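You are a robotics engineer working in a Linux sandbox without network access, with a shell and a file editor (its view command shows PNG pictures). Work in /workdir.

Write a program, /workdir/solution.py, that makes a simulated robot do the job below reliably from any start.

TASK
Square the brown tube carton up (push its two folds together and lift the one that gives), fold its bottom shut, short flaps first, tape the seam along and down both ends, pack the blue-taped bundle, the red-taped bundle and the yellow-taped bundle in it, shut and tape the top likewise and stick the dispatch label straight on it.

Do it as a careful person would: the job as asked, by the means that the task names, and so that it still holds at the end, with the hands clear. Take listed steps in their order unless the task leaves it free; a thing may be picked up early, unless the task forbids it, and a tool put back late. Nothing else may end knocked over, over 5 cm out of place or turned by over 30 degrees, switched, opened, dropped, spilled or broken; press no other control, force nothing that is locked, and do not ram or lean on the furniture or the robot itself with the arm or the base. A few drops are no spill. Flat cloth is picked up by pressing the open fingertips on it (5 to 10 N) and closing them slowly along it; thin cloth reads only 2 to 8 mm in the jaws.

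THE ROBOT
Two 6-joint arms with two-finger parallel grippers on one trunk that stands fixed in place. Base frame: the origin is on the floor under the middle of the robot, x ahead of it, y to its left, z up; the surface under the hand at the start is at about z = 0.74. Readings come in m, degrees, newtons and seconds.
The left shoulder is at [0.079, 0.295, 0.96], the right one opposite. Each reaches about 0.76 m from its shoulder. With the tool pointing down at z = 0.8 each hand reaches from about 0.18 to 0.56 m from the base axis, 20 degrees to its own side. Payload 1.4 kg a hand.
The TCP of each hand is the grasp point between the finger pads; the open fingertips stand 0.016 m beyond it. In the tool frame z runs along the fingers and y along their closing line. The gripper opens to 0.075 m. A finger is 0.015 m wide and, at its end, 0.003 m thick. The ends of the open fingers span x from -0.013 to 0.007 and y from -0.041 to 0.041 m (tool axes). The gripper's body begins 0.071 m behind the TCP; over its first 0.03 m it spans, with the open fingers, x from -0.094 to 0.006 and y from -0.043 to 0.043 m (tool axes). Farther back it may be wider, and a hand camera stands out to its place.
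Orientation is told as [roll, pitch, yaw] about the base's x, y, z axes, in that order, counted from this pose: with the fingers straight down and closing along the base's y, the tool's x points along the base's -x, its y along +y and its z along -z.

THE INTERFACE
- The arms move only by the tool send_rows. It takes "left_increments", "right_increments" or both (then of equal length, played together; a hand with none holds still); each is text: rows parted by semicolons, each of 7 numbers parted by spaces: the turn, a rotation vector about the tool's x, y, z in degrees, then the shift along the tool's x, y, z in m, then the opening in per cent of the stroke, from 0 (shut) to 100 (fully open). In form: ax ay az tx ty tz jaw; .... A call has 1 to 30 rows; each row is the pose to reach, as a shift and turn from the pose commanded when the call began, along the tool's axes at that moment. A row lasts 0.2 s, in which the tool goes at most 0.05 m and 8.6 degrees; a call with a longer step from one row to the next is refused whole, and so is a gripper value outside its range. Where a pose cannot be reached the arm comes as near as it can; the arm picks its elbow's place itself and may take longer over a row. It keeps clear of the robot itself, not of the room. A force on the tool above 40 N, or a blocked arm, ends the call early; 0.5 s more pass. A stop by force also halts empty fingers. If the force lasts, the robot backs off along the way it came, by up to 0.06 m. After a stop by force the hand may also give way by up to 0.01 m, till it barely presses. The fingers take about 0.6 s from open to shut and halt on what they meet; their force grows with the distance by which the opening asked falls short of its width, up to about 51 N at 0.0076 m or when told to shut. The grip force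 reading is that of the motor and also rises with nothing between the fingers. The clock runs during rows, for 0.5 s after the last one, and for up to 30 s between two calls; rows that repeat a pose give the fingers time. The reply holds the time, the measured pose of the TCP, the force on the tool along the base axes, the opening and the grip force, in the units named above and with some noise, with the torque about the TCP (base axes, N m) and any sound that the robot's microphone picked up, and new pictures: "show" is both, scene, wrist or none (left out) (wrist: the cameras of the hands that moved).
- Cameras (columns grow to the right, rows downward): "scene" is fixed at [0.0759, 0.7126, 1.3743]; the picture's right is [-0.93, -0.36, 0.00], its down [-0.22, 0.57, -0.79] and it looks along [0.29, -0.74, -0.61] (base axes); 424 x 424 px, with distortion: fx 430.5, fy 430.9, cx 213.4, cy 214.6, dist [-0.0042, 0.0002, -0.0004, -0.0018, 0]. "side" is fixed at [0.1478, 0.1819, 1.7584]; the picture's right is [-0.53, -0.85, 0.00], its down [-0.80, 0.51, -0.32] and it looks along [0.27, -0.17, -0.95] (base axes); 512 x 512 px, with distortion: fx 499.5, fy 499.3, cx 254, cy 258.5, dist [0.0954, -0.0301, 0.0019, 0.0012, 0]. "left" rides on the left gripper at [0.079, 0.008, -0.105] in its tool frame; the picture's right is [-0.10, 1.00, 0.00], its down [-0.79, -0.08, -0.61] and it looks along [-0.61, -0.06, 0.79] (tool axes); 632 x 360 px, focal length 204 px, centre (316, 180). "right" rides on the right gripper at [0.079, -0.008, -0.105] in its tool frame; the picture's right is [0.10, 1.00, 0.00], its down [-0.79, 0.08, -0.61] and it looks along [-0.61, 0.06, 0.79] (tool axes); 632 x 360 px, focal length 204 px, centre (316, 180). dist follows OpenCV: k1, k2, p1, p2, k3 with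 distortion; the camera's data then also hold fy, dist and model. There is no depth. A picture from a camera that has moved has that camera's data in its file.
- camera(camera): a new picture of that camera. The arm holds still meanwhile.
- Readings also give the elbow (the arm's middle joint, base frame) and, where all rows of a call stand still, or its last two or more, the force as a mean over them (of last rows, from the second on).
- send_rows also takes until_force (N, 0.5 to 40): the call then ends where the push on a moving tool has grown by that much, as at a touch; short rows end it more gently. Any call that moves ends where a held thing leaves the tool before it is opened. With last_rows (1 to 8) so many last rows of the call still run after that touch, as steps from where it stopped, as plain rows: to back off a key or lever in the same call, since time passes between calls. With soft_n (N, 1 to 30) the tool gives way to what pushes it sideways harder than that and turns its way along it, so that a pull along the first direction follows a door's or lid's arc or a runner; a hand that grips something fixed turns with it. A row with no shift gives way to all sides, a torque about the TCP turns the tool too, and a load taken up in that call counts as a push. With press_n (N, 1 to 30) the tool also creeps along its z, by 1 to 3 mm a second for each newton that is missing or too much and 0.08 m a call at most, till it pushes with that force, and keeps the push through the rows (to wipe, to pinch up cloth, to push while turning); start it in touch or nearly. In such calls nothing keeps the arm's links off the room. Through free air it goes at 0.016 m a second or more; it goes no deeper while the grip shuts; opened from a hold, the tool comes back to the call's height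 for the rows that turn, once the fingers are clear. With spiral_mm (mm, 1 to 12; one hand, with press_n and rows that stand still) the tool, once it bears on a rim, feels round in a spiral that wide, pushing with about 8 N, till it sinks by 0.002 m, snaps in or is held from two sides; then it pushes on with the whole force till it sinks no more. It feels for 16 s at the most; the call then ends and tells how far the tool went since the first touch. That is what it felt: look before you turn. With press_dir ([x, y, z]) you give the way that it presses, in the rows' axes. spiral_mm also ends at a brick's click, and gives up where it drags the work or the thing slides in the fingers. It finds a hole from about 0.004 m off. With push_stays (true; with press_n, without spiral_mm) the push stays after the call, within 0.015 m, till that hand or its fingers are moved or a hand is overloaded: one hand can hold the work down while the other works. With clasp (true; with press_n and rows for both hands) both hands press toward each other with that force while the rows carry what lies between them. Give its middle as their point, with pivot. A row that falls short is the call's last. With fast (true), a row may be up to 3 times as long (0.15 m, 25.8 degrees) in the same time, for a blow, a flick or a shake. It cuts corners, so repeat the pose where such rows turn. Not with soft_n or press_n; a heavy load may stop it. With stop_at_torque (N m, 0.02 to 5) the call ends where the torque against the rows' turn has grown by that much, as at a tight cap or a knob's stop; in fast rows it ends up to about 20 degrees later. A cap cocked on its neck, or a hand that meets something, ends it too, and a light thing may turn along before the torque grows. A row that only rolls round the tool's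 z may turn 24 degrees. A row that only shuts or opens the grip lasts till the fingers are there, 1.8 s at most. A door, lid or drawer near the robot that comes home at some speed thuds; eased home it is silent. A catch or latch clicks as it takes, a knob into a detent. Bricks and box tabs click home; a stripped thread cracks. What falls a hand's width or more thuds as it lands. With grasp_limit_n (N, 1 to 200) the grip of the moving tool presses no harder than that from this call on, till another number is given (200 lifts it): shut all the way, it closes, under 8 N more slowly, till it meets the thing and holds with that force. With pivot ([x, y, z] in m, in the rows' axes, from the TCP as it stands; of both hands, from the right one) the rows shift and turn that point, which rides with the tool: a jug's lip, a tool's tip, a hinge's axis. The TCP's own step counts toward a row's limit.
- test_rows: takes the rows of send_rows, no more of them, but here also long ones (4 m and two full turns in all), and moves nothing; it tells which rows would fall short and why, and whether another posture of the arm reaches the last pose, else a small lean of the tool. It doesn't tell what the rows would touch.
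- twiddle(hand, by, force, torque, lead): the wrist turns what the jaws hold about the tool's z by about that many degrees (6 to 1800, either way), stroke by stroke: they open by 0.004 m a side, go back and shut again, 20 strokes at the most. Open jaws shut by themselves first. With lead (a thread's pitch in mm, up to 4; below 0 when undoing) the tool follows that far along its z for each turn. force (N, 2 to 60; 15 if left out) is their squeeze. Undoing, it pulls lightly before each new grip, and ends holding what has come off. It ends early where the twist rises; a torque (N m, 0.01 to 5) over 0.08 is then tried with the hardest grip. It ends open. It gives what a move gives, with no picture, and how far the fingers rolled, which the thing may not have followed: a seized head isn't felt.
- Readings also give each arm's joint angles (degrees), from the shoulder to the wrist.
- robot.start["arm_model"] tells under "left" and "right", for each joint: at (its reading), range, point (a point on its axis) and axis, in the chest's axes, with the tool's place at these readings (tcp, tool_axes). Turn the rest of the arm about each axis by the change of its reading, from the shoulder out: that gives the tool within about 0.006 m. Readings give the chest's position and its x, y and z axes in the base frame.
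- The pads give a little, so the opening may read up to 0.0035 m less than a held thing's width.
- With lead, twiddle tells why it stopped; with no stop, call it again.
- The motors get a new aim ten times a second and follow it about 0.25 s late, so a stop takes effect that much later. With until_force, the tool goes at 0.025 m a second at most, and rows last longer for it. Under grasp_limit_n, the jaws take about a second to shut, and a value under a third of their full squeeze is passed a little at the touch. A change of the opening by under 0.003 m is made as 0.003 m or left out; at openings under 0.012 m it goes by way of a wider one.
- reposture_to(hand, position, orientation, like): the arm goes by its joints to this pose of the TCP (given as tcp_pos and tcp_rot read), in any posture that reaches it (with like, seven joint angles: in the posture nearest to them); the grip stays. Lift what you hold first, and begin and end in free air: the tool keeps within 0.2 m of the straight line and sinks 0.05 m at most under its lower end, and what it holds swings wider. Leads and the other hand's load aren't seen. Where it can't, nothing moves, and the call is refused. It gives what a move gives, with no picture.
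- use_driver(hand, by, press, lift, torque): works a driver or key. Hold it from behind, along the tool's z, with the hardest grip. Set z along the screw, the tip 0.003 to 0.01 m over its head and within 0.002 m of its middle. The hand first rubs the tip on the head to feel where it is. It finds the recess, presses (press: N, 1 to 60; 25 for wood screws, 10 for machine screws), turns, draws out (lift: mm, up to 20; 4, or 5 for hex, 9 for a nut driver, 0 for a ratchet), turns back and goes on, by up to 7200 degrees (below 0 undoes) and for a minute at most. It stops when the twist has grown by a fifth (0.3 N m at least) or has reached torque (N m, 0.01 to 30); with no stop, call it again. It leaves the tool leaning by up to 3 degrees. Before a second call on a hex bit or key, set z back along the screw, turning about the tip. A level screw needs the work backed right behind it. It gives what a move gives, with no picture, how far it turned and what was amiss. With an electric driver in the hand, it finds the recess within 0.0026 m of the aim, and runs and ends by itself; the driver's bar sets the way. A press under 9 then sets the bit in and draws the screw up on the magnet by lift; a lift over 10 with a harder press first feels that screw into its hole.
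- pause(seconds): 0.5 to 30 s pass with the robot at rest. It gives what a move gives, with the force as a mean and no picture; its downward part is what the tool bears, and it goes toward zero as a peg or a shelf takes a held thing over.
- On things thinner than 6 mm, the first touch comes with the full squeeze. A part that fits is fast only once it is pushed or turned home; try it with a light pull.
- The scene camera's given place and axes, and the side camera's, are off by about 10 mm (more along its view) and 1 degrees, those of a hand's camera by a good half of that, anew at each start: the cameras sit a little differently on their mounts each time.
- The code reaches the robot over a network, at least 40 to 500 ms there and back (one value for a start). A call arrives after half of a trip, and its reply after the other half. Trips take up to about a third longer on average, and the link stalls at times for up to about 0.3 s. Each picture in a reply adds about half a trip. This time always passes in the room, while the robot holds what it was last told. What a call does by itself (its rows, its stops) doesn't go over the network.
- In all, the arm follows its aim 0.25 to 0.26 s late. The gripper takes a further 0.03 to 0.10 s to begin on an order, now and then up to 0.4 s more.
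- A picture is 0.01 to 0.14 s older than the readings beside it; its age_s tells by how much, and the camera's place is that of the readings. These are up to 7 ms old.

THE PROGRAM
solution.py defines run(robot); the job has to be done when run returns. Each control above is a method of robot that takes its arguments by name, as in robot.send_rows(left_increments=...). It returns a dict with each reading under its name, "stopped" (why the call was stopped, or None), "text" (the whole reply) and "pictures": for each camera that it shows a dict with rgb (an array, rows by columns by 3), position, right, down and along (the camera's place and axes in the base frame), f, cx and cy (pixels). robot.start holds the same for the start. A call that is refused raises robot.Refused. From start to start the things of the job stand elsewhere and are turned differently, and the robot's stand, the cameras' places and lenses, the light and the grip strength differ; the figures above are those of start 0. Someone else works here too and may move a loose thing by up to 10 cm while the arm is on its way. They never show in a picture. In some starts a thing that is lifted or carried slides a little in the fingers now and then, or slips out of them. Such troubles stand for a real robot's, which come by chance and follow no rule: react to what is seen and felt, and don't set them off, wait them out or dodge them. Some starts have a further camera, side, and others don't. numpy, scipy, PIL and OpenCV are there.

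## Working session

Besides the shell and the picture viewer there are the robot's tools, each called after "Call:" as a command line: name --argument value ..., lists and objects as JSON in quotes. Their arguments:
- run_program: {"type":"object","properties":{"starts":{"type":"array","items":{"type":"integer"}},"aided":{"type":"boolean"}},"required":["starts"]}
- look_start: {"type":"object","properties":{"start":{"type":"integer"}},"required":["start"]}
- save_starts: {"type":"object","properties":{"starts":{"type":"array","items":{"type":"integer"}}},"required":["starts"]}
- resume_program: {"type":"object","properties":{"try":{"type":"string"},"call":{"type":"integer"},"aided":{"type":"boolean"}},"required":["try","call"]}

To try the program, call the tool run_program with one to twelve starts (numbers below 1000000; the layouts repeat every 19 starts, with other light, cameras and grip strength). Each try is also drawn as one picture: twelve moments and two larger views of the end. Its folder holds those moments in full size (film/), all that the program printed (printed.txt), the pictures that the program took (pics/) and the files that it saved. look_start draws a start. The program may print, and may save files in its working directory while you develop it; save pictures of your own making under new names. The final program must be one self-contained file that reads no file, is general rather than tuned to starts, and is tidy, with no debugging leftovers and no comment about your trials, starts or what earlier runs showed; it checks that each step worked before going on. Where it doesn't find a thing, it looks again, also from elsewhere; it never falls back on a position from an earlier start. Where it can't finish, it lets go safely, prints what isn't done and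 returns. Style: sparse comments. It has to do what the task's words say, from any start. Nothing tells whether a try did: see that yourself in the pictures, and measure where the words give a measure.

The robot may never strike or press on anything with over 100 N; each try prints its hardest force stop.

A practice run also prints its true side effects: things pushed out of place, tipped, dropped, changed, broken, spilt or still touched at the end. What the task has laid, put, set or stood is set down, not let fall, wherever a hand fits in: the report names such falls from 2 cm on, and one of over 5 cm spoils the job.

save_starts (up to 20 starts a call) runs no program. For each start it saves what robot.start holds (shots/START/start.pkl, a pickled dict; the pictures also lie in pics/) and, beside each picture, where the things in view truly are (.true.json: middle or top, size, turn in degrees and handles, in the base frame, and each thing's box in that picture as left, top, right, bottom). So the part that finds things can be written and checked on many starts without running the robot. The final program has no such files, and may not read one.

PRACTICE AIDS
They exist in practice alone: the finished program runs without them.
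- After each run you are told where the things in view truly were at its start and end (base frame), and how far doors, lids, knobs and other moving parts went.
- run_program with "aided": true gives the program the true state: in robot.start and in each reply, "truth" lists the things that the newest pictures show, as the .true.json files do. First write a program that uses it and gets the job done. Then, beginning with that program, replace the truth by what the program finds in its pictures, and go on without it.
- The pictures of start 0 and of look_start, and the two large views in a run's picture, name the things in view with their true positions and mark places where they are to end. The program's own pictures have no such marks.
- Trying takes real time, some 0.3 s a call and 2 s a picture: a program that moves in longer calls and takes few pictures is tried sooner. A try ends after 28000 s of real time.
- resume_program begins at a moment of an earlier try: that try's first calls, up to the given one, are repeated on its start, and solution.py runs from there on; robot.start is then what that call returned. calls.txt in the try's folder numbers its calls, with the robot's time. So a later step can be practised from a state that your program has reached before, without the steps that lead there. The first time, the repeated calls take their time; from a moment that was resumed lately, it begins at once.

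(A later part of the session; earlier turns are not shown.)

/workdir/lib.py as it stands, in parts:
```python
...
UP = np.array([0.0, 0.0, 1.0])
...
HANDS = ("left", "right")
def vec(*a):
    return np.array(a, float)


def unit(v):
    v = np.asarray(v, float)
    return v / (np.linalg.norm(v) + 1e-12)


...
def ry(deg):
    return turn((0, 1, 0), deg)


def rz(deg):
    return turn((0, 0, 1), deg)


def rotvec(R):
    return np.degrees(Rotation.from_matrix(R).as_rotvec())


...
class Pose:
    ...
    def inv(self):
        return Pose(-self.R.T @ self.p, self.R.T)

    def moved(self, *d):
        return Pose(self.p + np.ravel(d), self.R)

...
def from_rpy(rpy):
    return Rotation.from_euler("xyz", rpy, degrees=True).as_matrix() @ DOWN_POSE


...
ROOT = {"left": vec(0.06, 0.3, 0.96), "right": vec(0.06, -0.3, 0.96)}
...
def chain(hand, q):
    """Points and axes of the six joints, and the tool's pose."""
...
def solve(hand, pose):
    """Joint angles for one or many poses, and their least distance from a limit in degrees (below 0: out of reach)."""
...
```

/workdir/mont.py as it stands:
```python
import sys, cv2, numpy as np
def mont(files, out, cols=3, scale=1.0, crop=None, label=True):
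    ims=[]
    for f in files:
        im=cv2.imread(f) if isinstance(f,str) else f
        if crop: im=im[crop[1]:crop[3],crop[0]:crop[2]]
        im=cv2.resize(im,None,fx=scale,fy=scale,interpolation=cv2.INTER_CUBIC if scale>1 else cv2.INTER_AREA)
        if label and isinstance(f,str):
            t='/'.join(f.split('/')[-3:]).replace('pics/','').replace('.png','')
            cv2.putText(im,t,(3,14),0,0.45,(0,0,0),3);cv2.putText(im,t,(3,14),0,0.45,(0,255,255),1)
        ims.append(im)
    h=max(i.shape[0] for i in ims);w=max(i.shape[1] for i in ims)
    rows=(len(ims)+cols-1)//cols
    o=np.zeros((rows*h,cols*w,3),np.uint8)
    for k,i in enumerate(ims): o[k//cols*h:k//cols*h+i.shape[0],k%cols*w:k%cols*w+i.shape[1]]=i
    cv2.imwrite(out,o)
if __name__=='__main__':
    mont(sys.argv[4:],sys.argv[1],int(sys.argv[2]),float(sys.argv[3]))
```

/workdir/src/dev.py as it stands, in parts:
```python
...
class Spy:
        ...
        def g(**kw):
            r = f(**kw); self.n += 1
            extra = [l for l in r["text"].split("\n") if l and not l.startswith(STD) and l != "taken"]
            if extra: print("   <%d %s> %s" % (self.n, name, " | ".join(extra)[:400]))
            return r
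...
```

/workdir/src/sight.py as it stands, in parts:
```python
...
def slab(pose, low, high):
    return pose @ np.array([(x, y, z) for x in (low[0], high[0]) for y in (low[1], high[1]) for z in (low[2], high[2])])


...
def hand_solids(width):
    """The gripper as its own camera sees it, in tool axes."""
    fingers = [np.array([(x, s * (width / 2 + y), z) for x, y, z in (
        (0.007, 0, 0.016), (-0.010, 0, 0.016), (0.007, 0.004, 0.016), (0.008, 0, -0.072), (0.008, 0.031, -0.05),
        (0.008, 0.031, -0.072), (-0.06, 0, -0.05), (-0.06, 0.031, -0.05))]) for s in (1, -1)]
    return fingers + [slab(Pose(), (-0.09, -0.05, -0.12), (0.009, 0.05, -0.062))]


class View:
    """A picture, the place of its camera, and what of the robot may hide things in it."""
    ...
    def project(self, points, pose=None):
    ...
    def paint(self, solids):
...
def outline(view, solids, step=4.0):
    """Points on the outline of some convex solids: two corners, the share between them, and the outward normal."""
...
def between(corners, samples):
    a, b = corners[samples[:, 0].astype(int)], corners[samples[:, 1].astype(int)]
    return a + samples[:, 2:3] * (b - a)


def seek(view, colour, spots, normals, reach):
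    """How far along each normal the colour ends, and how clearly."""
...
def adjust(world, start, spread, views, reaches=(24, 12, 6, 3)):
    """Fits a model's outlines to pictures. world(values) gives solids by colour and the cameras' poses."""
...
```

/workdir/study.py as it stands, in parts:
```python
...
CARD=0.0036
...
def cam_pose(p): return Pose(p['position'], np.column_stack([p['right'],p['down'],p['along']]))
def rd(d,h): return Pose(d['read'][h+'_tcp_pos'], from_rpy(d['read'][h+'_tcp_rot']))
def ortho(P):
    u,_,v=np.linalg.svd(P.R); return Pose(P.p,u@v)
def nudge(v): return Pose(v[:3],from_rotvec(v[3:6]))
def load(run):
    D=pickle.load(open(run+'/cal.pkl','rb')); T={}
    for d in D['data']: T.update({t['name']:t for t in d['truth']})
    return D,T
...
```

```bash
cd /workdir; cat > study2.py <<'E'
from study import *
S6=np.array([.001,.001,.001,1,1,1])
def scene(T,g):
    c=T['brown tube carton']; l=T['dispatch label']
    C=Pose((c['centre'][0]+g[0]/1000,c['centre'][1]+g[1]/1000,0.7436),rz(c['yaw']+g[2])); L=Pose((l['centre'][0]+g[3]/1000,l['centre'][1]+g[4]/1000,0.8152+g[5]/1000),rz(l['yaw']+g[6]))
    th=2; cc,s=math.cos(math.radians(th)),math.sin(math.radians(th))
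    P=[vec(-0.12-g[7]/1000,0,0),vec(0.12,0,0),vec(0.12+0.16*cc+g[8]/1000,0,0.16*s),vec(-0.12+0.16*cc,0,0.16*s)]; out=[]
    ln=(0.1305+g[9]/1000,0.1245+g[10]/1000); sl=0.004+g[11]/1000
    for k in range(4):
        a,b=P[k],P[(k+1)%4]; x=unit(b-a); W=np.linalg.norm(b-a); F=C@Pose(a,np.column_stack([x,(0,1,0),np.cross(x,(0,1,0))]))
        out+= [slab(F,(0,-0.0505,-CARD),(W,0.0505,0)), slab(F,(sl,-ln[k%2],-CARD),(W-sl,ln[k%2],0))]
    return [('card',out),('white',[slab(L,(-0.038-g[12]/1000,-0.057-g[13]/1000,0),(0.038+g[12]/1000,0.057+g[13]/1000,0.0001))])]
G=16; GP=np.array([.3,.3,.3,.3,.3,.3,.3,2,2,2,2,2,1,1,1,1])
def stats(D,T,i,x,g):
    d=D['data'][i]; h=d['cam']; P=ortho(cam_pose(d['pic'])); M=P.inv()@rd(d,h)
    v=View(d['pic'],P@nudge(x*S6),[P@nudge(x*S6)@M@s for s in hand_solids(0.075)]); c0=v.centre.copy(); v.centre=c0+g[14:16]; marks=[]
    for n,(col,sol) in enumerate(scene(T,g)):
        s=outline(v,sol)
        if len(s):
            sp=v.project(between(np.vstack(sol),s)); sh,cl=seek(v,col,sp,s[:,3:],3); ok=cl>0.4; marks.append((n,s[ok],((sp*s[:,3:]).sum(1)+sh)[ok]))
    def f(y):
        sc=scene(T,y[6:]); v.centre=c0+y[20:22]
        return np.concatenate([(v.project(between(np.vstack(sc[n][1]),s),P@nudge(y[:6]*S6))*s[:,3:]).sum(1)-a for n,s,a in marks])
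    y=np.r_[x,g]; r=f(y); J=np.column_stack([(f(y+e*0.01)-r)/0.01 for e in np.eye(6+G)]); w=1/(1+(r/0.6)**2)**2/1.0
    return J.T@(J*w[:,None]), J.T@(w*r), y, np.median(np.abs(r))
if __name__=='__main__':
  for run in sys.argv[1:]:
    D,T=load(run); O=[(i,x/S6) for i,x,c,s in pickle.load(open(run+'/poses.pkl','rb')) if s>0.75]; g=np.zeros(G)
    for it in range(5):
        St=[stats(D,T,i,x,g) for i,x in O]; H=np.diag(1/GP**2); b=g/GP**2; K=[]
        for N,r,y,_ in St:
            A=np.linalg.inv(N[:6,:6]+np.diag([1/400]*3+[1/25]*3)); H=H+N[6:,6:]-N[6:,:6]@A@N[:6,6:]; b=b+r[6:]-N[6:,:6]@A@r[:6]; K.append(A)
        dg=-np.linalg.solve(H,b); g=g+dg; O=[(i,x-A@(r[:6]+N[:6,6:]@dg)) for (i,x),A,(N,r,_,_) in zip(O,K,St)]
    print(run,g,'\n',np.sqrt(np.diag(np.linalg.inv(H))),np.median([s[3] for s in St]))
    pickle.dump([(i,x,s[0][:6,:6]) for (i,x),s in zip(O,St)],open(run+'/poses2.pkl','wb'))
E
time python3 study2.py runs/086_start0 runs/086_start6
cat > reg.py <<'E'
from study2 import *
def grav(h,q):
    pts,ax,P=chain(h,q)
    m=[(1.4,(pts[1]+pts[2])/2,2),(1.0,(pts[2]+pts[3])/2,3),(0.46,(pts[3]+pts[4])/2,4),(0.4,pts[4],5),(0.9,P@vec(-0.03,0,-0.1),6)]
    return np.array([sum(np.cross(ax[j],c-pts[j])@vec(0,0,-9.81*w) for w,c,n in m if j<n) for j in range(6)])
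def twist(P,axis,point): return np.r_[P.R.T@np.cross(axis,P.p-point)*1000*math.pi/180, P.R.T@axis]
def feats(h,d):
    tool=rd(d,h); q=solve(h,tool)[0]; P=ortho(cam_pose(d['pic'])); pts,ax,_=chain(h,q); J=np.column_stack([twist(P,a,p) for a,p in zip(ax,pts)]); r=np.radians(q)
    qc=solve(h,Pose(*d['cmd'][h]))[0]
    F=dict(o=J,m=np.eye(6),g=J*grav(h,q),s=J*r,p=np.c_[J*np.sin(r),J*np.cos(r)],P=np.c_[J*np.sin(2*r),J*np.cos(2*r)],b=J*np.tanh(grav(h,q)/0.05),d=J*np.tanh((qc-q)/0.1))
    F['w']=np.column_stack([np.r_[P.R[0],0,0,0],np.r_[P.R[1],0,0,0],twist(P,UP,vec(0.4,-0.1,0))])*0.1
    F['r']=np.column_stack([np.r_[P.R[k],0,0,0] for k in range(3)]+[twist(P,e,ROOT[h]) for e in np.eye(3)[:2]])
    R1=rz(q[0]); fr=[R1@ry(q[1]),R1@ry(q[1]+q[2]-90),R1@ry(q[1]+q[2]+q[3]-90)]; fr.append(fr[-1]@rz(q[4]))
    F['t']=np.column_stack([twist(P,f[:,k],p) for f,p,ks in zip([R1]+fr,pts[1:],((0,),(0,2),(0,2),(0,),(1,))) for k in ks])
    F['l']=np.column_stack([np.r_[P.R.T@f[:,k],0,0,0] for f in fr for k in range(3)])
    return F,q
def regress(obs,kind,verbose=True):
    X=[np.hstack([F[k] for k in kind]) for F,q,y,N in obs]; n=X[0].shape[1]; w=np.ones(len(obs))
    pr=np.concatenate([[5]*3+[0.6]*3 if k=='m' else [3]*obs[0][0][k].shape[1] for k in kind])
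    for it in range(6):
        H=np.diag(1/pr**2)+sum(a*x.T@o[3]@x for a,x,o in zip(w,X,obs)); th=np.linalg.solve(H,sum(a*x.T@o[3]@o[2] for a,x,o in zip(w,X,obs)))
        E=np.array([o[2]-x@th for x,o in zip(X,obs)]); chi=np.array([e@o[3]@e for e,o in zip(E,obs)]); w=1/(1+chi/(3*np.median(chi)))
    if verbose: print('  %-7s n=%2d chi %5.1f'%(kind,n,np.median(chi)),'err',np.median(np.abs(E),0)*1.5)
    return th,E
if __name__=='__main__':
  for run in sys.argv[2:]:
    D,T=load(run); O=pickle.load(open(run+'/poses2.pkl','rb'))
    for h in HANDS:
        obs=[(*feats(h,D['data'][i]),x,N) for i,x,N in O if D['data'][i]['cam']==h]; print(run,h,len(obs))
        for kind in sys.argv[1].split(','):
            th,E=regress(obs,kind.rstrip('!'))
            if kind.endswith('!'):
                k=0
                for c in kind[:-1]: m=obs[0][0][c].shape[1]; print('       ',c,th[k:k+m]); k+=m
E
time python3 reg.py omw,omwr,omwg,omws,omwp,omwP,omwb,omwd,omwt,omwl,omwtlr,omwpP,omwgsrtl runs/086_start0 runs/086_start6
```

```text
runs/086_start0 [-0.17  0.13 -0.03  0.17 -0.13 -0.82 -0.08  1.23  1.01  1.31  2.94 -0.39  0.7   0.88 -0.29 -0.5 ] 
 [0.28 0.28 0.1  0.28 0.28 0.17 0.12 0.41 0.42 0.22 0.24 0.06 0.09 0.13 0.14 0.23] 0.22012341022491455
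runs/086_start6 [-0.05  0.07  0.02  0.05 -0.07 -0.46  0.07  1.17  1.78  1.16  3.02 -0.27  0.65  1.14 -0.39 -0.91] 
 [0.29 0.29 0.08 0.29 0.29 0.22 0.12 0.5  0.4  0.19 0.21 0.05 0.11 0.17 0.18 0.22] 0.23112154006958008
runs/086_start0 left 38
  omw     n=15 chi 124.1 err [1.96 5.82 2.72 0.79 0.36 0.43]
  omwr    n=20 chi  77.0 err [3.14 2.67 1.28 0.36 0.34 0.27]
  omwg    n=21 chi 138.3 err [2.17 6.24 2.53 0.78 0.37 0.36]
  omws    n=21 chi 108.2 err [1.62 5.24 2.57 0.76 0.22 0.26]
  omwp    n=27 chi  98.2 err [1.73 4.39 1.97 0.61 0.31 0.26]
  omwP    n=27 chi 102.6 err [1.96 5.07 2.18 0.67 0.33 0.37]
  omwb    n=21 chi 128.9 err [2.03 5.82 2.68 0.77 0.33 0.4 ]
  omwd    n=21 chi  99.1 err [2.08 6.27 2.1  0.8  0.35 0.51]
  omwt    n=22 chi 135.3 err [1.88 5.25 2.18 0.67 0.34 0.41]
  omwl    n=27 chi  98.6 err [1.69 4.81 2.   0.6  0.34 0.34]
  omwtlr  n=39 chi  64.0 err [1.93 2.41 1.17 0.36 0.27 0.27]
  omwpP   n=39 chi  82.4 err [2.03 4.37 1.78 0.59 0.33 0.32]
  omwgsrtl n=51 chi  57.5 err [1.68 1.91 1.31 0.32 0.29 0.19]
runs/086_start0 right 38
  omw     n=15 chi  81.4 err [2.17 2.64 2.01 0.34 0.38 0.28]
  omwr    n=20 chi  51.6 err [1.44 1.87 1.48 0.31 0.33 0.12]
  omwg    n=21 chi  53.7 err [1.43 2.27 1.24 0.38 0.34 0.14]
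  omws    n=21 chi  52.4 err [1.6  2.53 1.49 0.38 0.35 0.19]
  omwp    n=27 chi  51.9 err [1.91 2.64 1.54 0.33 0.37 0.23]
  omwP    n=27 chi  54.2 err [1.86 2.66 1.44 0.32 0.4  0.17]
  omwb    n=21 chi  65.3 err [2.01 2.42 1.54 0.37 0.37 0.32]
  omwd    n=21 chi  79.3 err [2.31 2.39 1.56 0.34 0.31 0.28]
  omwt    n=22 chi  79.4 err [2.43 2.76 1.72 0.33 0.35 0.24]
  omwl    n=27 chi  59.5 err [1.65 2.45 1.53 0.4  0.31 0.19]
  omwtlr  n=39 chi  35.7 err [1.88 1.94 1.51 0.23 0.37 0.17]
  omwpP   n=39 chi  49.8 err [2.28 2.59 1.47 0.32 0.4  0.24]
  omwgsrtl n=51 chi  26.9 err [1.59 1.26 1.24 0.27 0.26 0.13]
runs/086_start6 left 38
  omw     n=15 chi  86.2 err [2.36 4.04 2.22 0.73 0.5  0.38]
  omwr    n=20 chi  62.2 err [2.   2.54 1.63 0.39 0.36 0.26]
  omwg    n=21 chi  50.8 err [2.45 2.4  2.29 0.48 0.46 0.25]
  omws    n=21 chi  51.3 err [3.07 2.87 2.4  0.54 0.54 0.26]
  omwp    n=27 chi  41.2 err [2.4  2.78 1.88 0.51 0.47 0.25]
  omwP    n=27 chi  40.4 err [3.13 3.02 1.83 0.52 0.6  0.17]
  omwb    n=21 chi  54.7 err [2.9  3.88 2.1  0.67 0.56 0.25]
  omwd    n=21 chi  60.8 err [2.8  4.05 2.38 0.8  0.53 0.34]
  omwt    n=22 chi  67.4 err [2.35 3.8  1.68 0.62 0.38 0.27]
  omwl    n=27 chi  49.4 err [3.23 3.25 2.23 0.61 0.54 0.29]
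  omwtlr  n=39 chi  44.0 err [2.12 2.31 1.31 0.42 0.36 0.22]
  omwpP   n=39 chi  37.7 err [2.98 2.7  1.82 0.5  0.46 0.21]
  omwgsrtl n=51 chi  38.5 err [1.85 1.86 1.35 0.31 0.22 0.19]
runs/086_start6 right 38
  omw     n=15 chi  58.4 err [2.37 2.62 1.24 0.49 0.32 0.38]
  omwr    n=20 chi  55.0 err [2.88 2.88 1.35 0.52 0.36 0.23]
  omwg    n=21 chi  41.7 err [2.67 2.64 1.11 0.45 0.29 0.33]
  omws    n=21 chi  41.6 err [2.98 2.5  1.15 0.36 0.43 0.31]
  omwp    n=27 chi  46.1 err [3.09 2.68 1.2  0.39 0.45 0.3 ]
  omwP    n=27 chi  50.7 err [3.11 2.67 1.24 0.41 0.49 0.3 ]
  omwb    n=21 chi  50.5 err [2.71 2.47 1.13 0.38 0.37 0.34]
  omwd    n=21 chi  35.3 err [2.45 2.89 1.09 0.44 0.38 0.33]
  omwt    n=22 chi  53.7 err [2.46 2.64 1.15 0.53 0.32 0.36]
  omwl    n=27 chi  48.5 err [2.08 2.73 1.2  0.41 0.36 0.39]
  omwtlr  n=39 chi  37.7 err [2.6  2.82 1.23 0.45 0.32 0.3 ]
  omwpP   n=39 chi  35.0 err [2.33 2.53 1.2  0.34 0.47 0.31]
  omwgsrtl n=51 chi  23.1 err [2.68 2.21 1.05 0.31 0.32 0.22]
real	0m11.124s
user	0m9.778s
sys	0m1.458s

real	0m0.841s
user	0m0.923s
sys	0m0.084s
```

```bash
cd /workdir; python3 reg.py 'omwgrd!' runs/086_start0 runs/086_start6; python3 - <<'E'
from reg import *
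for run in ('runs/086_start0','runs/086_start6'):
    D,T=load(run); O={i:(x,N) for i,x,N in pickle.load(open(run+'/poses2.pkl','rb'))}
    for i in O:
        if i+2 in O and i+3 in O and i+1 not in O and D['data'][i+1]['cam']=='scene':
            h=D['data'][i]['cam']; F,q=feats(h,D['data'][i]); N=O[i][1]; J=F['o']; e=O[i+2][0]-O[i+3][0]
            dq=np.linalg.solve(J.T@N@J+np.eye(6)*10,J.T@N@e)
            r=[solve(h,rd(D['data'][k],h))[0] for k in (i+2,i+3)]
            print(h[0],'chi %.0f'%(e@N@e),e,'dq',dq,'read',r[0]-r[1],'grav',grav(h,q).round(1))
E
```

```text
runs/086_start0 left 38
  omwgrd  n=32 chi  37.7 err [3.27 2.02 1.81 0.33 0.4  0.19]
        o [-0.24  1.37 -0.24 -3.72 -0.86  0.86]
        m [ 2.22 -6.77 -9.02 -0.12  0.03  0.8 ]
        w [-1.25  0.46  5.92]
        g [ 0.    0.03 -0.01  0.25  0.39  1.61]
        r [-12.46   4.64   1.16   0.06  -1.31]
        d [-0.16 -0.03  0.   -0.   -0.15 -0.02]
runs/086_start0 right 38
  omwgrd  n=32 chi  38.4 err [1.27 1.42 1.21 0.25 0.24 0.17]
        o [ 0.73  0.39  1.53 -1.28  1.02  3.77]
        m [ 8.16  2.92 -9.74 -0.12 -1.02  0.73]
        w [-0.16 -0.21  0.74]
        g [ 0.    0.05 -0.17  0.69  0.87  1.19]
        r [-1.64 -2.09  0.93  0.3  -1.16]
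        d [-1.33 -0.02 -0.04  0.   -0.43 -0.08]
runs/086_start6 left 38
  omwgrd  n=32 chi  37.8 err [1.2  2.07 1.35 0.28 0.3  0.22]
        o [-0.35 -0.52  1.93 -1.01  1.12  0.88]
        m [ 5.79 -5.91 -2.78  0.16  0.12 -0.02]
        w [-0.01 -0.15  0.95]
        g [ 0.    0.05 -0.13  0.44  0.42  0.19]
        r [-0.12 -1.52  0.4   0.12 -0.72]
        d [-0.1  -0.04 -0.02  0.01 -0.13 -0.06]
runs/086_start6 right 38
  omwgrd  n=32 chi  31.8 err [2.45 2.56 1.04 0.4  0.32 0.25]
        o [ 0.15  0.26  0.17  1.23 -1.38  3.7 ]
        m [-2.25 -1.75  6.86  0.8  -0.44 -0.39]
        w [ 0.65 -0.07  2.72]
        g [0.   0.01 0.11 0.34 0.47 0.28]
        r [ 6.53 -0.71  1.07  0.22 -0.44]
        d [-0.11 -0.02 -0.01 -0.01 -0.08 -0.  ]
l chi 500 [ 0.36 -0.43 -1.4   0.45  0.08 -0.13] dq [ 0.18  0.12 -0.02 -0.02  0.33  0.01] read [ 0.36  1.02 -0.12  0.71  0.38  0.45] grav [ 0.   5.9  5.9  0.7  0.1 -0. ]
l chi 260 [-1.64  0.94  1.29 -0.21  0.23 -0.16] dq [ 0.2   0.01 -0.02  0.    0.17 -0.03] read [ 0.67  1.65 -0.97  0.85  0.35  0.53] grav [ 0.  10.7  5.8  0.3  0.1  0. ]
l chi 143 [ 1.2   1.87 -1.28  0.62  0.04 -0.03] dq [ 0.08 -0.09 -0.08  0.33  0.31 -0.09] read [ 0.17  0.66  0.85 -0.21  0.25  0.39] grav [ 0.   3.7  6.7  1.2 -0.1 -0.1]
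l chi 763 [-0.6  -1.69 -1.91  0.16  0.05 -0.14] dq [0.26 0.06 0.02 0.02 0.1  0.13] read [ 0.29  1.64 -0.67  1.2   0.28  0.66] grav [ 0.  11.5  6.2  0.6  0.1 -0. ]
l chi 174 [-2.2   2.93  0.2   0.2   0.71  0.24] dq [ 0.2  -0.13  0.05  0.16  0.11  0.03] read [ 0.06  1.44 -0.12  0.56  0.54  0.06] grav [0.  8.9 5.3 0.1 0.  0. ]
l chi 383 [-0.3   0.35  3.65 -0.19  0.16 -0.02] dq [ 0.31  0.09  0.01 -0.06  0.1   0.09] read [0.37 1.03 0.76 0.39 0.52 0.3 ] grav [ 0.  13.   6.3  0.8 -0.2  0.1]
r chi 79 [-1.11 -0.11  2.15 -0.13  0.31 -0.01] dq [ 0.24  0.12 -0.05  0.03  0.06 -0.  ] read [0.21 0.75 0.54 0.35 0.5  0.38] grav [ 0.   9.6  5.5  0.1 -0.2  0. ]
r chi 227 [ 0.59 -1.46 -1.16 -0.02  0.27 -0.07] dq [ 0.21  0.03  0.02 -0.06  0.13  0.04] read [ 0.19  1.16 -0.14  0.75  0.54  0.5 ] grav [ 0.  11.1  5.4 -0.1 -0.1  0. ]
r chi 281 [-1.42 -2.52 -1.59  0.07  0.17 -0.21] dq [ 0.26  0.06  0.03 -0.05  0.1   0.04] read [0.52 0.85 0.47 0.6  0.49 0.74] grav [ 0.   9.8  6.2  0.6 -0.1 -0. ]
r chi 315 [-0.48  0.77  1.88 -0.07  0.26 -0.11] dq [ 0.25  0.04  0.04  0.    0.06 -0.02] read [0.16 0.49 1.02 0.01 0.45 0.49] grav [ 0.  10.   5.7  0.1 -0.   0. ]
r chi 246 [ 0.71 -1.38 -1.28  0.06  0.12 -0.16] dq [ 0.22  0.09 -0.01 -0.03  0.09 -0.01] read [ 0.44  1.08  0.41 -0.15  0.31  0.35] grav [ 0.  10.   5.7  0.2  0.2 -0. ]
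r chi 372 [ 2.55  0.65 -0.26 -0.17  0.04 -0.16] dq [ 0.34  0.05  0.11 -0.07  0.06  0.06] read [0.42 1.25 0.03 0.65 0.2  0.37] grav [0.  5.4 6.  0.5 0.3 0.1]
l chi 946 [-1.32 -1.59 -3.11  0.18  0.18 -0.11] dq [ 0.33  0.04  0.   -0.02  0.05  0.1 ] read [-0.01  0.71  0.84 -0.09  0.64 -0.19] grav [ 0.  12.6  6.4  0.8  0.1 -0.1]
l chi 172 [-2.93  4.06 -3.28  0.65  0.92 -0.08] dq [ 0.16 -0.1   0.02  0.29 -0.02 -0.19] read [ 0.44  1.07  1.55 -0.54  0.65  0.53] grav [ 0.  12.6  5.9  0.3 -0.1  0. ]
l chi 248 [-0.48  1.73  1.04  0.01  0.   -0.02] dq [ 0.16 -0.01 -0.04 -0.05  0.09  0.14] read [-0.08  1.36 -1.12  1.33  0.51  0.12] grav [ 0.  12.   5.6 -0.   0.1  0. ]
l chi 145 [ 1.87 -0.2  -0.87  0.24  0.23 -0.2 ] dq [ 0.28  0.04  0.03  0.01  0.17 -0.02] read [0.31 1.05 0.11 0.46 0.47 0.62] grav [0.  9.3 5.7 0.1 0.  0. ]
l chi 1123 [-1.05 -1.69 -2.79  0.22  0.04 -0.17] dq [ 0.33  0.02 -0.01  0.05  0.09  0.13] read [-0.01  0.45  1.65 -0.3   0.45  0.2 ] grav [ 0.  10.8  6.5  1.   0.1 -0.1]
l chi 882 [ 1.84 -1.21  0.13  0.3   0.1   0.01] dq [0.31 0.08 0.03 0.   0.07 0.14] read [ 0.71 -0.26  1.71  0.17  0.15  0.72] grav [ 0.   8.2  6.   0.7 -0.3 -0.1]
r chi 92 [-0.68  0.2   0.64 -0.15  0.13 -0.17] dq [ 0.14  0.    0.01  0.01  0.12 -0.08] read [ 0.7   0.84 -0.6   0.81  0.11  0.92] grav [0.  4.3 5.7 0.2 0.1 0. ]
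r chi 8 [ 1.39  0.46  0.09  0.02 -0.13 -0.12] dq [ 0.01 -0.01  0.03  0.01  0.04 -0.01] read [0.62 0.79 0.49 0.11 0.25 0.47] grav [0.  6.8 5.8 0.3 0.1 0. ]
r chi 111 [-1.13 -3.13 -2.14 -0.43  0.49 -0.01] dq [ 0.3  -0.15  0.39 -0.35 -0.02 -0.09] read [0.07 0.79 0.09 0.17 0.28 0.18] grav [0.  6.8 5.3 0.3 0.1 0. ]
r chi 1069 [ 1.5   0.69  1.59  0.22  0.16 -0.07] dq [0.31 0.05 0.   0.02 0.02 0.03] read [0.29 0.91 0.71 0.05 0.34 0.54] grav [ 0.  11.8  5.3 -0.2 -0.2 -0. ]
r chi 104 [-1.79 -5.33 -5.32 -0.91  0.17  0.83] dq [-0.09 -0.04  0.11  0.2   0.19  0.23] read [ 0.65  0.96 -0.23  0.73  0.31  0.23] grav [ 0.   7.3  5.6  0.1 -0.3 -0.1]
r chi 727 [ 2.24  2.11  2.28  0.11  0.23 -0.16] dq [ 0.34 -0.03  0.07  0.05  0.06  0.18] read [0.04 0.51 0.42 0.19 0.45 0.16] grav [0.  5.3 5.7 1.1 0.1 0.1]
```

```bash
cd /workdir
python3 mont.py v/m.png 5 0.85 $(for i in $(seq 0 18); do ls shots/$i/pics/*scene.png; done); python3 - <<'E'
import json,glob,math
for i in range(19):
    T={}
    for f in glob.glob('/workdir/shots/%d/pics/*.true.json'%i):
        j=json.load(open(f)); j=j.get('things',j) if isinstance(j,dict) else j
        T.update({t['name']:t for t in j})
    g=lambda n:(T[n]['centre'][:2],T[n]['yaw']) if n in T else None
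    s=json.load(open(glob.glob('/workdir/shots/%d/pics/*scene.json'%i)[0]))
    print(i,'gun',g('blue tape gun'),'leaf',g('leaflet'),'lab',g('dispatch label'),'cam',[round(x,2) for x in s['position']],len(glob.glob('/workdir/shots/%d/pics/*.png'%i)))
E
```

```text
0 gun None leaf ([0.652, 0.084], -92.0) lab ([0.518, -0.234], -88.0) cam [0.08, 0.71, 1.37] 4
1 gun ([0.393, -0.548], 5.0) leaf None lab ([0.587, -0.348], -93.0) cam [0.81, 0.25, 1.62] 4
2 gun ([0.393, -0.598], 5.0) leaf None lab ([0.56, -0.427], -106.0) cam [0.79, 0.26, 1.52] 4
3 gun None leaf ([0.601, 0.538], -47.0) lab ([0.759, 0.217], -45.0) cam [0.52, -0.3, 1.58] 4
4 gun ([0.443, -0.398], 5.0) leaf None lab ([0.705, -0.185], -101.0) cam [0.78, 0.77, 1.47] 4
5 gun None leaf ([0.0, 0.799], 0.0) lab ([0.685, -0.3], -90.0) cam [0.14, 0.54, 1.6] 4
6 gun ([0.393, -0.548], 5.0) leaf None lab ([0.641, -0.356], -113.0) cam [0.51, 0.61, 1.35] 4
7 gun ([0.493, -0.498], 5.0) leaf None lab ([0.714, -0.306], -117.0) cam [-0.07, -0.57, 1.96] 4
8 gun ([0.343, -0.398], 5.0) leaf ([0.674, 0.11], -90.0) lab ([0.572, -0.189], -111.0) cam [0.32, 0.95, 1.7] 4
9 gun ([0.343, -0.598], 5.0) leaf None lab ([0.524, -0.435], -92.0) cam [0.71, 0.71, 1.86] 4
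10 gun None leaf ([0.61, -0.017], -92.0) lab ([0.517, -0.321], -99.0) cam [0.38, 0.64, 1.53] 4
11 gun None leaf ([0.611, 0.483], -45.0) lab ([0.732, 0.166], -45.0) cam [0.55, -0.34, 1.56] 4
12 gun None leaf ([0.664, -0.102], -92.0) lab ([0.5, -0.422], -91.0) cam [0.75, 0.26, 1.65] 4
13 gun ([0.343, -0.598], 5.0) leaf None lab ([0.52, -0.439], -74.0) cam [0.73, 0.26, 1.58] 4
14 gun None leaf ([0.651, 0.032], -90.0) lab ([0.584, -0.354], -87.0) cam [0.74, -0.36, 1.63] 4
15 gun None leaf None lab ([0.679, -0.331], -97.0) cam [0.12, 0.55, 1.65] 4
16 gun None leaf None lab ([0.654, -0.363], -109.0) cam [0.05, 0.54, 1.61] 4
17 gun None leaf None lab ([0.585, -0.3], -90.0) cam [0.12, -0.61, 1.49] 4
18 gun ([0.343, -0.548], 5.0) leaf None lab ([0.605, -0.357], -72.0) cam [0.71, 0.5, 1.44] 4
```

View /workdir/v/m.png

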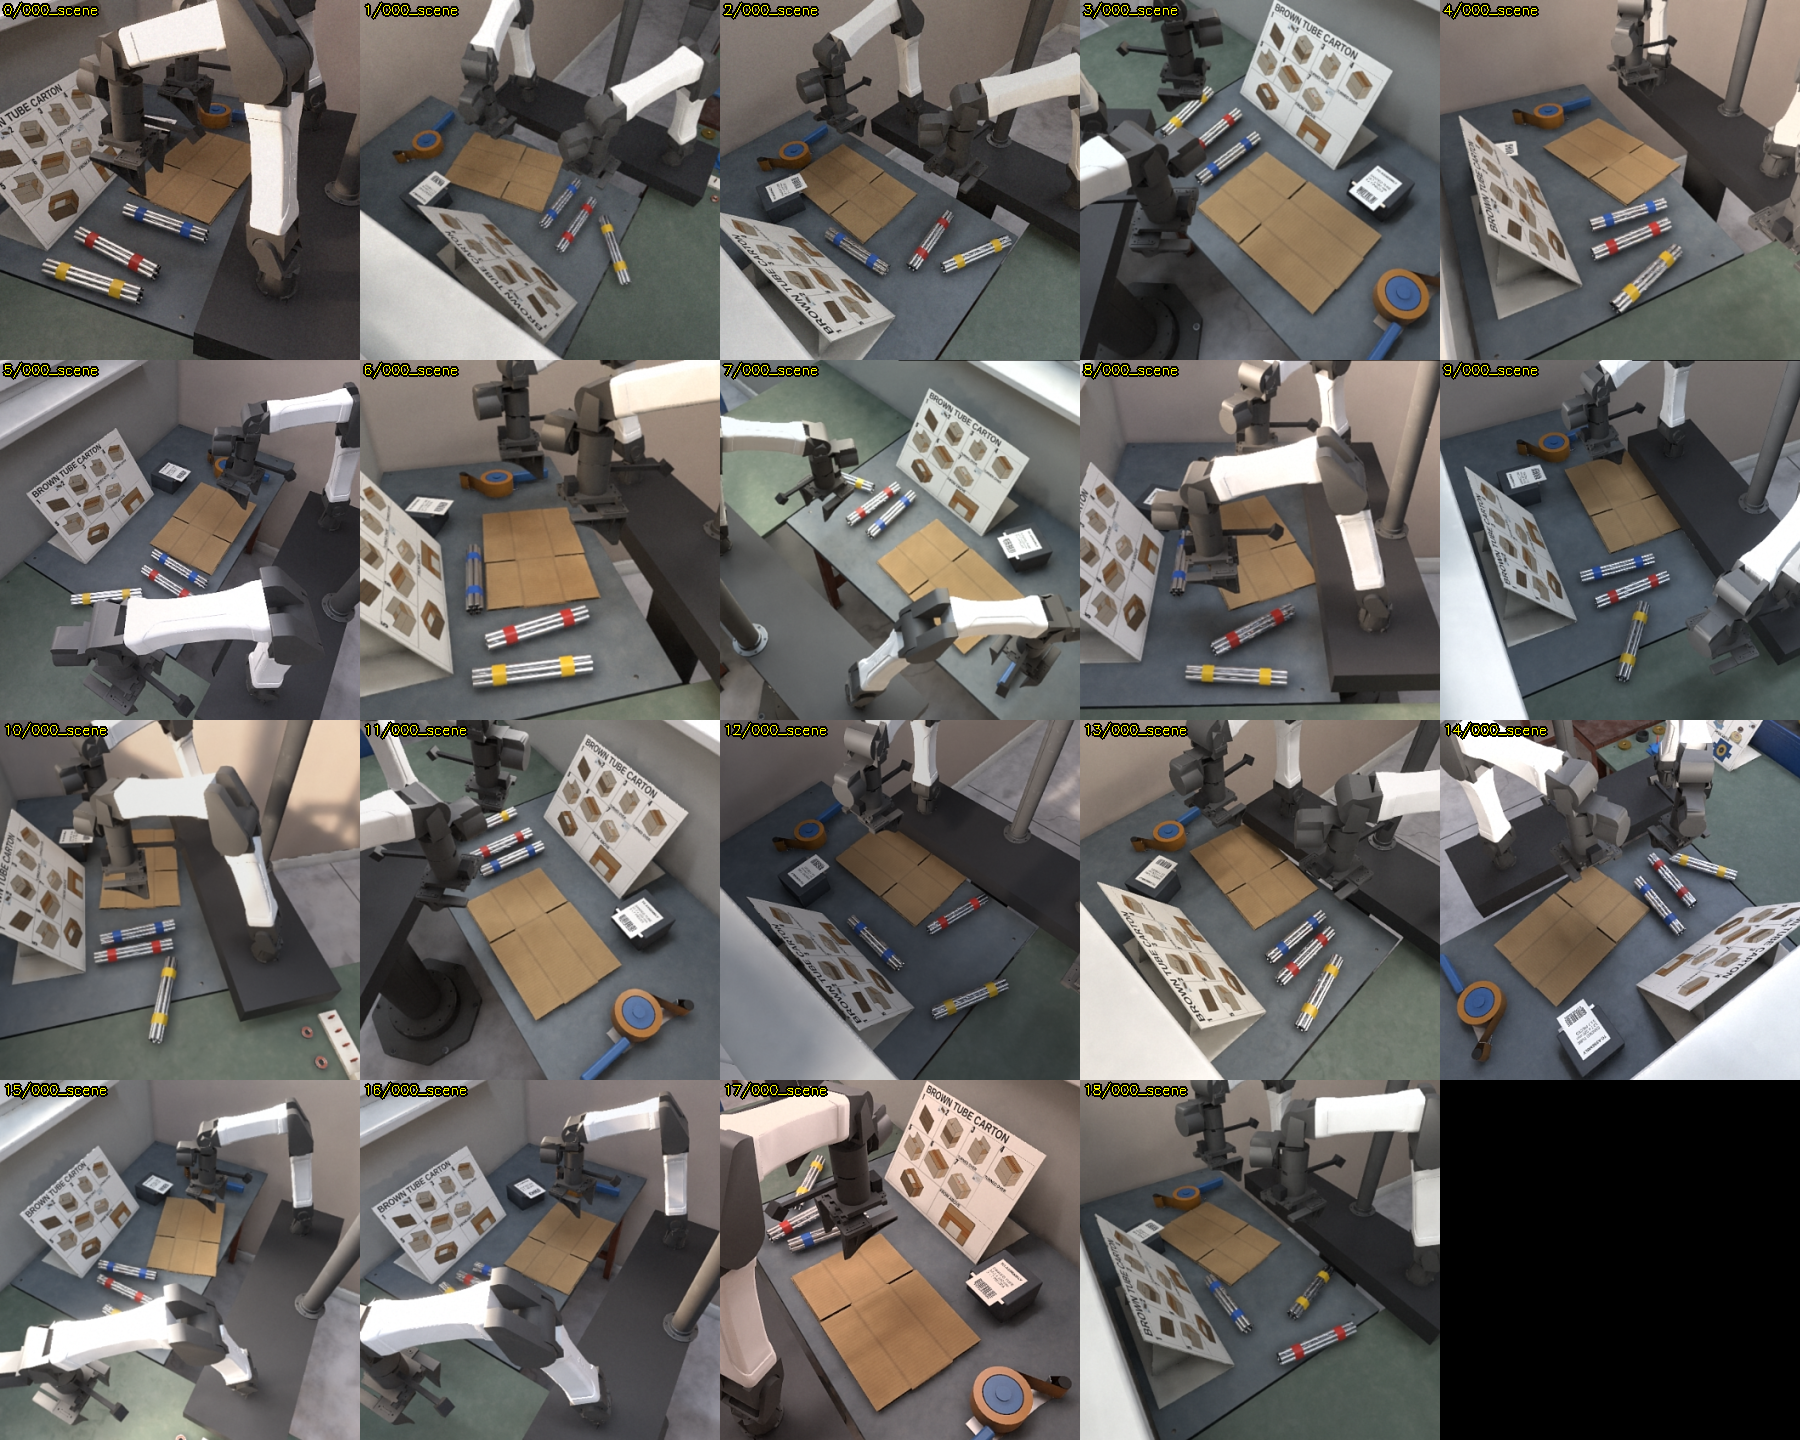

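Call:
save_starts --starts '[119,120,121,122,123,124,125,126,127,128,129,130,131,132,133,134,135,136,137]'

```text
shots/119: start.pkl, pics/000_scene.true.json, pics/000_right.true.json, pics/000_left.true.json, pics/000_side.true.json
shots/120: start.pkl, pics/000_scene.true.json, pics/000_right.true.json, pics/000_left.true.json, pics/000_side.true.json
shots/121: start.pkl, pics/000_scene.true.json, pics/000_right.true.json, pics/000_left.true.json, pics/000_side.true.json
shots/122: start.pkl, pics/000_scene.true.json, pics/000_right.true.json, pics/000_left.true.json, pics/000_side.true.json
shots/123: start.pkl, pics/000_scene.true.json, pics/000_right.true.json, pics/000_left.true.json, pics/000_side.true.json
shots/124: start.pkl, pics/000_scene.true.json, pics/000_right.true.json, pics/000_left.true.json, pics/000_side.true.json
shots/125: start.pkl, pics/000_scene.true.json, pics/000_right.true.json, pics/000_left.true.json, pics/000_side.true.json
shots/126: start.pkl, pics/000_scene.true.json, pics/000_right.true.json, pics/000_left.true.json, pics/000_side.true.json
shots/127: start.pkl, pics/000_scene.true.json, pics/000_right.true.json, pics/000_left.true.json, pics/000_side.true.json
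shots/128: start.pkl, pics/000_scene.true.json, pics/000_right.true.json, pics/000_left.true.json, pics/000_side.true.json
shots/129: start.pkl, pics/000_scene.true.json, pics/000_right.true.json, pics/000_left.true.json, pics/000_side.true.json
shots/130: start.pkl, pics/000_scene.true.json, pics/000_right.true.json, pics/000_left.true.json, pics/000_side.true.json
shots/131: start.pkl, pics/000_scene.true.json, pics/000_right.true.json, pics/000_left.true.json, pics/000_side.true.json
shots/132: start.pkl, pics/000_scene.true.json, pics/000_right.true.json, pics/000_left.true.json, pics/000_side.true.json
shots/133: start.pkl, pics/000_scene.true.json, pics/000_right.true.json, pics/000_left.true.json, pics/000_side.true.json
shots/134: start.pkl, pics/000_scene.true.json, pics/000_right.true.json, pics/000_left.true.json, pics/000_side.true.json
shots/135: start.pkl, pics/000_scene.true.json, pics/000_right.true.json, pics/000_left.true.json, pics/000_side.true.json
shots/136: start.pkl, pics/000_scene.true.json, pics/000_right.true.json, pics/000_left.true.json, pics/000_side.true.json
shots/137: start.pkl, pics/000_scene.true.json, pics/000_right.true.json, pics/000_left.true.json, pics/000_side.true.json
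```

```bash
cd /workdir; cat > col.py <<'E'
from study import *
import json,glob,os
def things(n):
    T={}
    for f in glob.glob('shots/%s/pics/*.true.json'%n):
        j=json.load(open(f)); j=j.get('things',j) if isinstance(j,dict) else j
        T.update({t['name']:t for t in j})
    return T
def starts(): return sorted(map(int,os.listdir('shots')))
if __name__=='__main__':
  rows=[]; crops=[]
  for n in starts():
    S=pickle.load(open('shots/%d/start.pkl'%n,'rb')); T=things(n); c=T['brown tube carton']; C=Pose((*c['centre'][:2],0.7436),rz(c['yaw']))
    for k,p in S['pictures'].items():
        v=View(p,ortho(cam_pose(p))); inner=v.paint([slab(C,(-0.09,-0.1,0),(0.25,0.1,0.001))])>0; ring=(v.paint([slab(C,(-0.2,-0.13,0),(0.36,0.2,0.001))])>0)&~(v.paint([slab(C,(-0.15,-0.16,0),(0.31,0.16,0.001))])>0)
        ch=(v.rgb[...,0]-v.rgb[...,2])/(v.rgb.sum(2)+30); a=inner&(ch>0.12); b=ring&(ch<0.05)
        if a.sum()>1500 and b.sum()>1500: rows.append((n,k in HANDS,*np.median(v.rgb[a],0),np.median(ch[a]),*np.median(v.rgb[b],0),np.median(ch[b])))
        if k in HANDS and n<12: crops.append(cv2.resize(p['rgb'][130:230,225:405,::-1],None,fx=1.7,fy=1.7))
  R=np.array(rows)
  for hand in (0,1):
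    print(hand,(R[:,1]==hand).sum()); print(np.percentile(R[R[:,1]==hand][:,2:],[0,10,50,90,100],axis=0))
  cv2.imwrite('v/m.png',np.vstack([np.hstack(crops[i:i+6]) for i in range(0,24,6)]))
  print([('side' in pickle.load(open('shots/%d/start.pkl'%n,'rb'))['pictures'])*1 for n in starts()])
  for n in starts()[:19]:
    S=pickle.load(open('shots/%d/start.pkl'%n,'rb')); print(n,S['left_tcp_pos'],S['right_tcp_pos'],end='; ')
E
python3 col.py
```

```text
0 74
[[ 90.    74.    55.     0.12  51.    54.    55.    -0.09]
 [117.3   96.3   70.6    0.14  63.    66.    71.6   -0.06]
 [151.   121.    87.     0.16  82.    86.    90.5   -0.03]
 [179.   144.4  103.     0.18 102.4  104.7  109.7    0.  ]
 [228.   176.   122.     0.2  125.   127.   127.5    0.02]]
1 70
[[115.    90.    63.     0.12  64.    66.    68.    -0.09]
 [137.   113.9   80.9    0.13  69.9   76.9   78.9   -0.06]
 [166.   136.    98.5    0.16  92.5   98.   104.5   -0.03]
 [199.4  169.1  120.     0.18 124.2  129.   134.5    0.  ]
 [227.   181.   134.     0.21 153.   155.   175.     0.03]]
[1, 1, 1, 1, 1, 1, 1, 1, 1, 1, 1, 1, 1, 1, 1, 1, 1, 1, 1, 1, 1, 1, 1, 1, 1, 1, 1, 1, 1, 1, 1, 1, 1, 1, 1, 1, 1, 1]
0 [0.3289, 0.2145, 0.9545] [0.322, -0.0849, 0.9545]; 1 [0.3147, 0.1099, 0.9552] [0.3278, -0.22, 0.9548]; 2 [0.272, 0.0306, 0.9558] [0.3213, -0.3409, 0.955]; 3 [0.2518, 0.3833, 0.9552] [0.2719, 0.0107, 0.9539]; 4 [0.2794, 0.5731, 0.9545] [0.266, -0.0622, 0.9849]; 5 [0.265, 0.4579, 0.9758] [0.3043, -0.1375, 0.9892]; 6 [0.2689, 0.0508, 0.9558] [0.3459, -0.2412, 0.9545]; 7 [0.3048, 0.135, 0.9554] [0.3163, -0.5354, 0.9545]; 8 [0.3562, 0.2459, 0.9544] [0.2649, -0.0673, 1.0048]; 9 [0.3009, 0.3932, 0.9536] [0.2834, -0.2745, 0.9552]; 10 [0.3218, 0.0882, 0.9555] [0.3559, -0.1718, 0.9544]; 11 [0.2688, 0.2904, 0.9889] [0.2708, 0.0297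, 0.9536]; 12 [0.3013, 0.3928, 0.953] [0.3119, -0.2409, 1.0156]; 13 [0.2701, 0.0474, 0.9959] [0.3179, -0.3043, 0.995]; 14 [0.3226, 0.0823, 0.9556] [0.2892, -0.1656, 1.0058]; 15 [0.3381, 0.5115, 0.9547] [0.3461, -0.1897, 0.9544]; 16 [0.3509, 0.4888, 0.9541] [0.3403, -0.2005, 0.9547]; 17 [0.3115, 0.1177, 0.9997] [0.3035, -0.1377, 0.9777]; 18 [0.2688, 0.0501, 0.9971] [0.3192, -0.2328, 1.0026]; 
```

View /workdir/v/m.png

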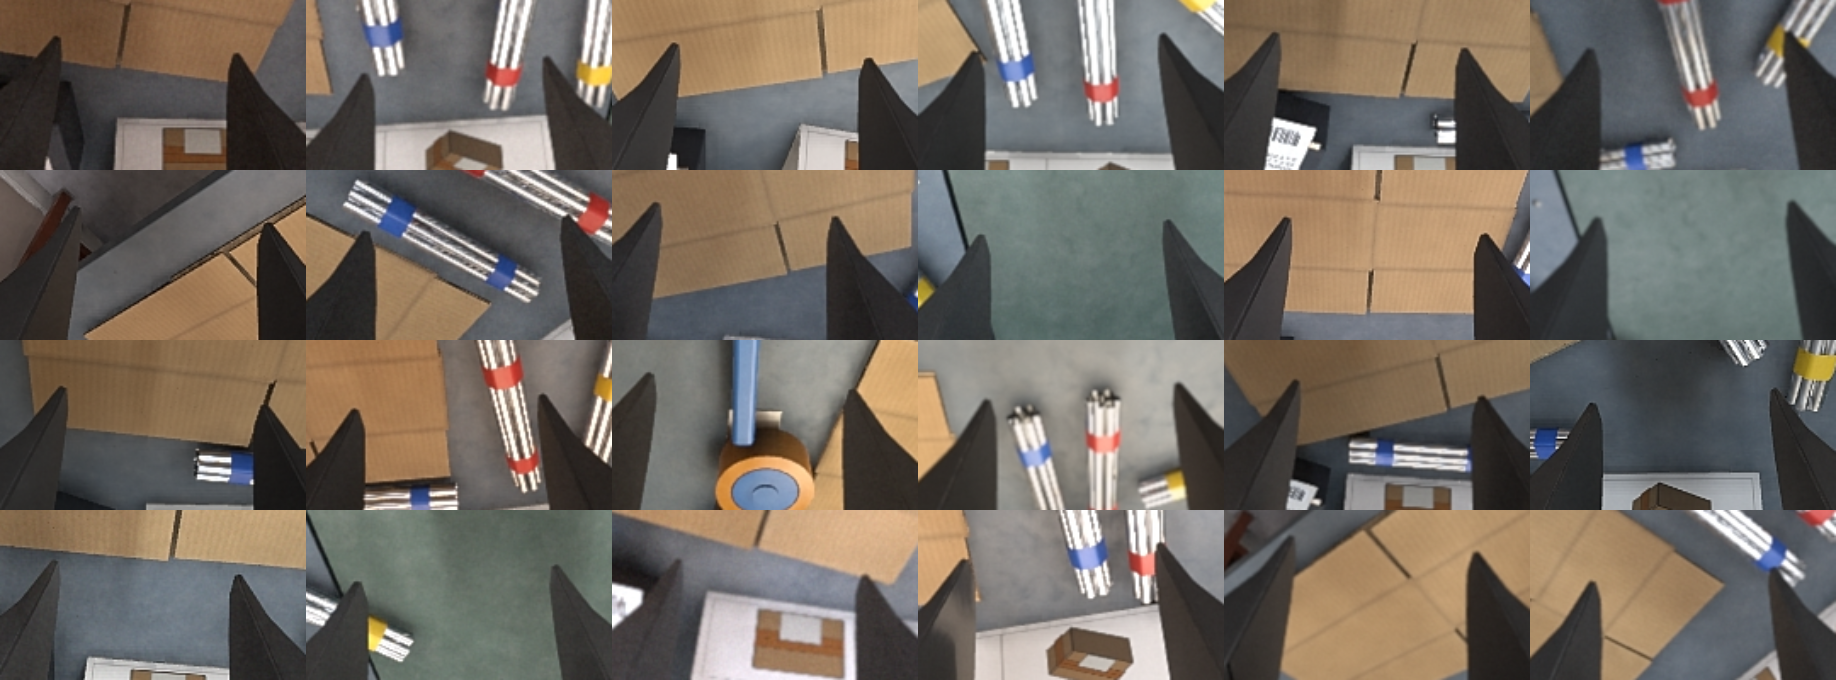

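```bash
cd /workdir; cat > fing.py <<'E'
from col import *
EYE = {h: ortho(Pose((0.079,s*0.008,-0.105), np.column_stack([unit((-0.10*s,1,0)),unit((-0.79,-0.08*s,-0.61)),unit((-0.61,-0.06*s,0.79))]))) for h,s in (('left',1),('right',-1))}
V=[]; Ms={h:[] for h in HANDS}
for n in starts():
    S=pickle.load(open('shots/%d/start.pkl'%n,'rb'))
    for h in HANDS:
        p=S['pictures'][h]; M=Pose(S[h+'_tcp_pos'],from_rpy(S[h+'_tcp_rot'])).inv()@ortho(cam_pose(p)); Ms[h].append(np.r_[M.p*1000,rotvec(M.R),p['f']])
        v=View(p,M); v.centre-=0.5; L=np.log(cv2.GaussianBlur(v.rgb.mean(2),(0,0),0.7)+10); ref=np.median(L[150:215,275:355]); v.maps['dark']=np.clip((ref-L-0.1)/0.35,0,1).astype(np.float32); V.append((n,h,v,M))
for h in HANDS: print(h,np.mean(Ms[h],0),np.std(Ms[h],0))
def fingers(g):
    return [np.array([(x,s*(0.0375+y),z) for x,y,z in ((g[0],g[4],0.016),(g[0],g[1],0.016),(g[2],g[4],-0.02),(0.005,g[3],-0.02),(0.005,0,-0.02))]) for s in (1,-1)]
g=vec(-0.003,0.003,-0.03,0.015,0.0); X=np.zeros((len(V),3))
for it in range(8):
    ok=[]
    for k,(n,h,v,M) in enumerate(V):
        f=adjust(lambda x:([('dark',fingers(g))],[M.moved(x)]),X[k],[0.004]*3,[v],(12,6,3) if it<2 else (3,)); X[k]=f.values; ok.append(f.share)
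    good=np.flatnonzero(np.array(ok)>np.percentile(ok,30)); mean=X[good].mean(0); X-=mean*vec(1,0,0)
    f=adjust(lambda g:([('dark',fingers(g))],[V[k][3].moved(X[k]) for k in good]),g,[0.003]*5,[V[k][2] for k in good],(6,3,3)); g=f.values
    print(g*1000,mean*1000,X[good].std(0)*1000,np.median(ok),np.median(np.abs(f.miss)))
ims=[]
for k in range(12):
    n,h,v,M=V[k]; v.pose=M.moved(X[k]); im=cv2.resize(np.uint8(v.rgb[140:240,225:405,::-1]),None,fx=2.5,fy=2.5); sol=fingers(g); s=outline(v,sol)
    for p in v.project(between(np.vstack(sol),s)): cv2.circle(im,tuple(np.round((p+0.5-(225,140))*2.5-0.5).astype(int)),1,(0,255,0),-1)
    ims.append(im)
cv2.imwrite('v/m.png',np.vstack([np.hstack(ims[i:i+4]) for i in range(0,12,4)]))
E
python3 fing.py
```

```text
left [  79.05    7.86 -105.29  -28.45  -31.37   91.77  203.6 ] [0.36 0.43 0.13 0.05 0.06 0.05 0.  ]
right [  79.11   -7.75 -104.    -30.57  -27.72   81.1   203.6 ] [0.53 0.4  0.45 0.05 0.06 0.05 0.  ]
[ -0.08   6.92 -28.37  13.94  -0.4 ] [-0.38 -0.08 -0.19] [1.54 2.7  1.2 ] 0.25287356321839083 0.4408718741049995
[  2.92   5.44 -26.76  12.6   -0.91] [ 0.08 -0.07 -0.09] [2.33 2.88 1.9 ] 0.31071246169560773 0.4815243983854316
[  5.77   3.46 -25.03  11.9   -1.35] [-0.02 -0.22  0.04] [2.51 2.98 2.38] 0.37200811359026364 0.46850679656475336
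[  5.97   3.38 -24.28  11.82  -1.43] [-0.05 -0.08 -0.05] [2.8  2.94 2.76] 0.38151563753007217 0.3829738414298163
[  5.97   3.36 -23.99  11.77  -1.46] [ 0.02 -0.09  0.09] [2.94 2.96 3.08] 0.460479797979798 0.3587840278039778
[  6.05   3.31 -23.86  11.83  -1.47] [-0.05 -0.21 -0.13] [3.03 2.93 3.29] 0.46980255516840885 0.3676438114068503
[  5.98   3.3  -23.89  11.74  -1.46] [ 0.06 -0.24 -0.04] [3.13 2.93 3.54] 0.47590011614401856 0.36561467446625784
[  6.01   3.26 -23.88  11.76  -1.45] [-0.03 -0.3   0.07] [3.26 3.   3.8 ] 0.49725274725274726 0.36750636220523347
```

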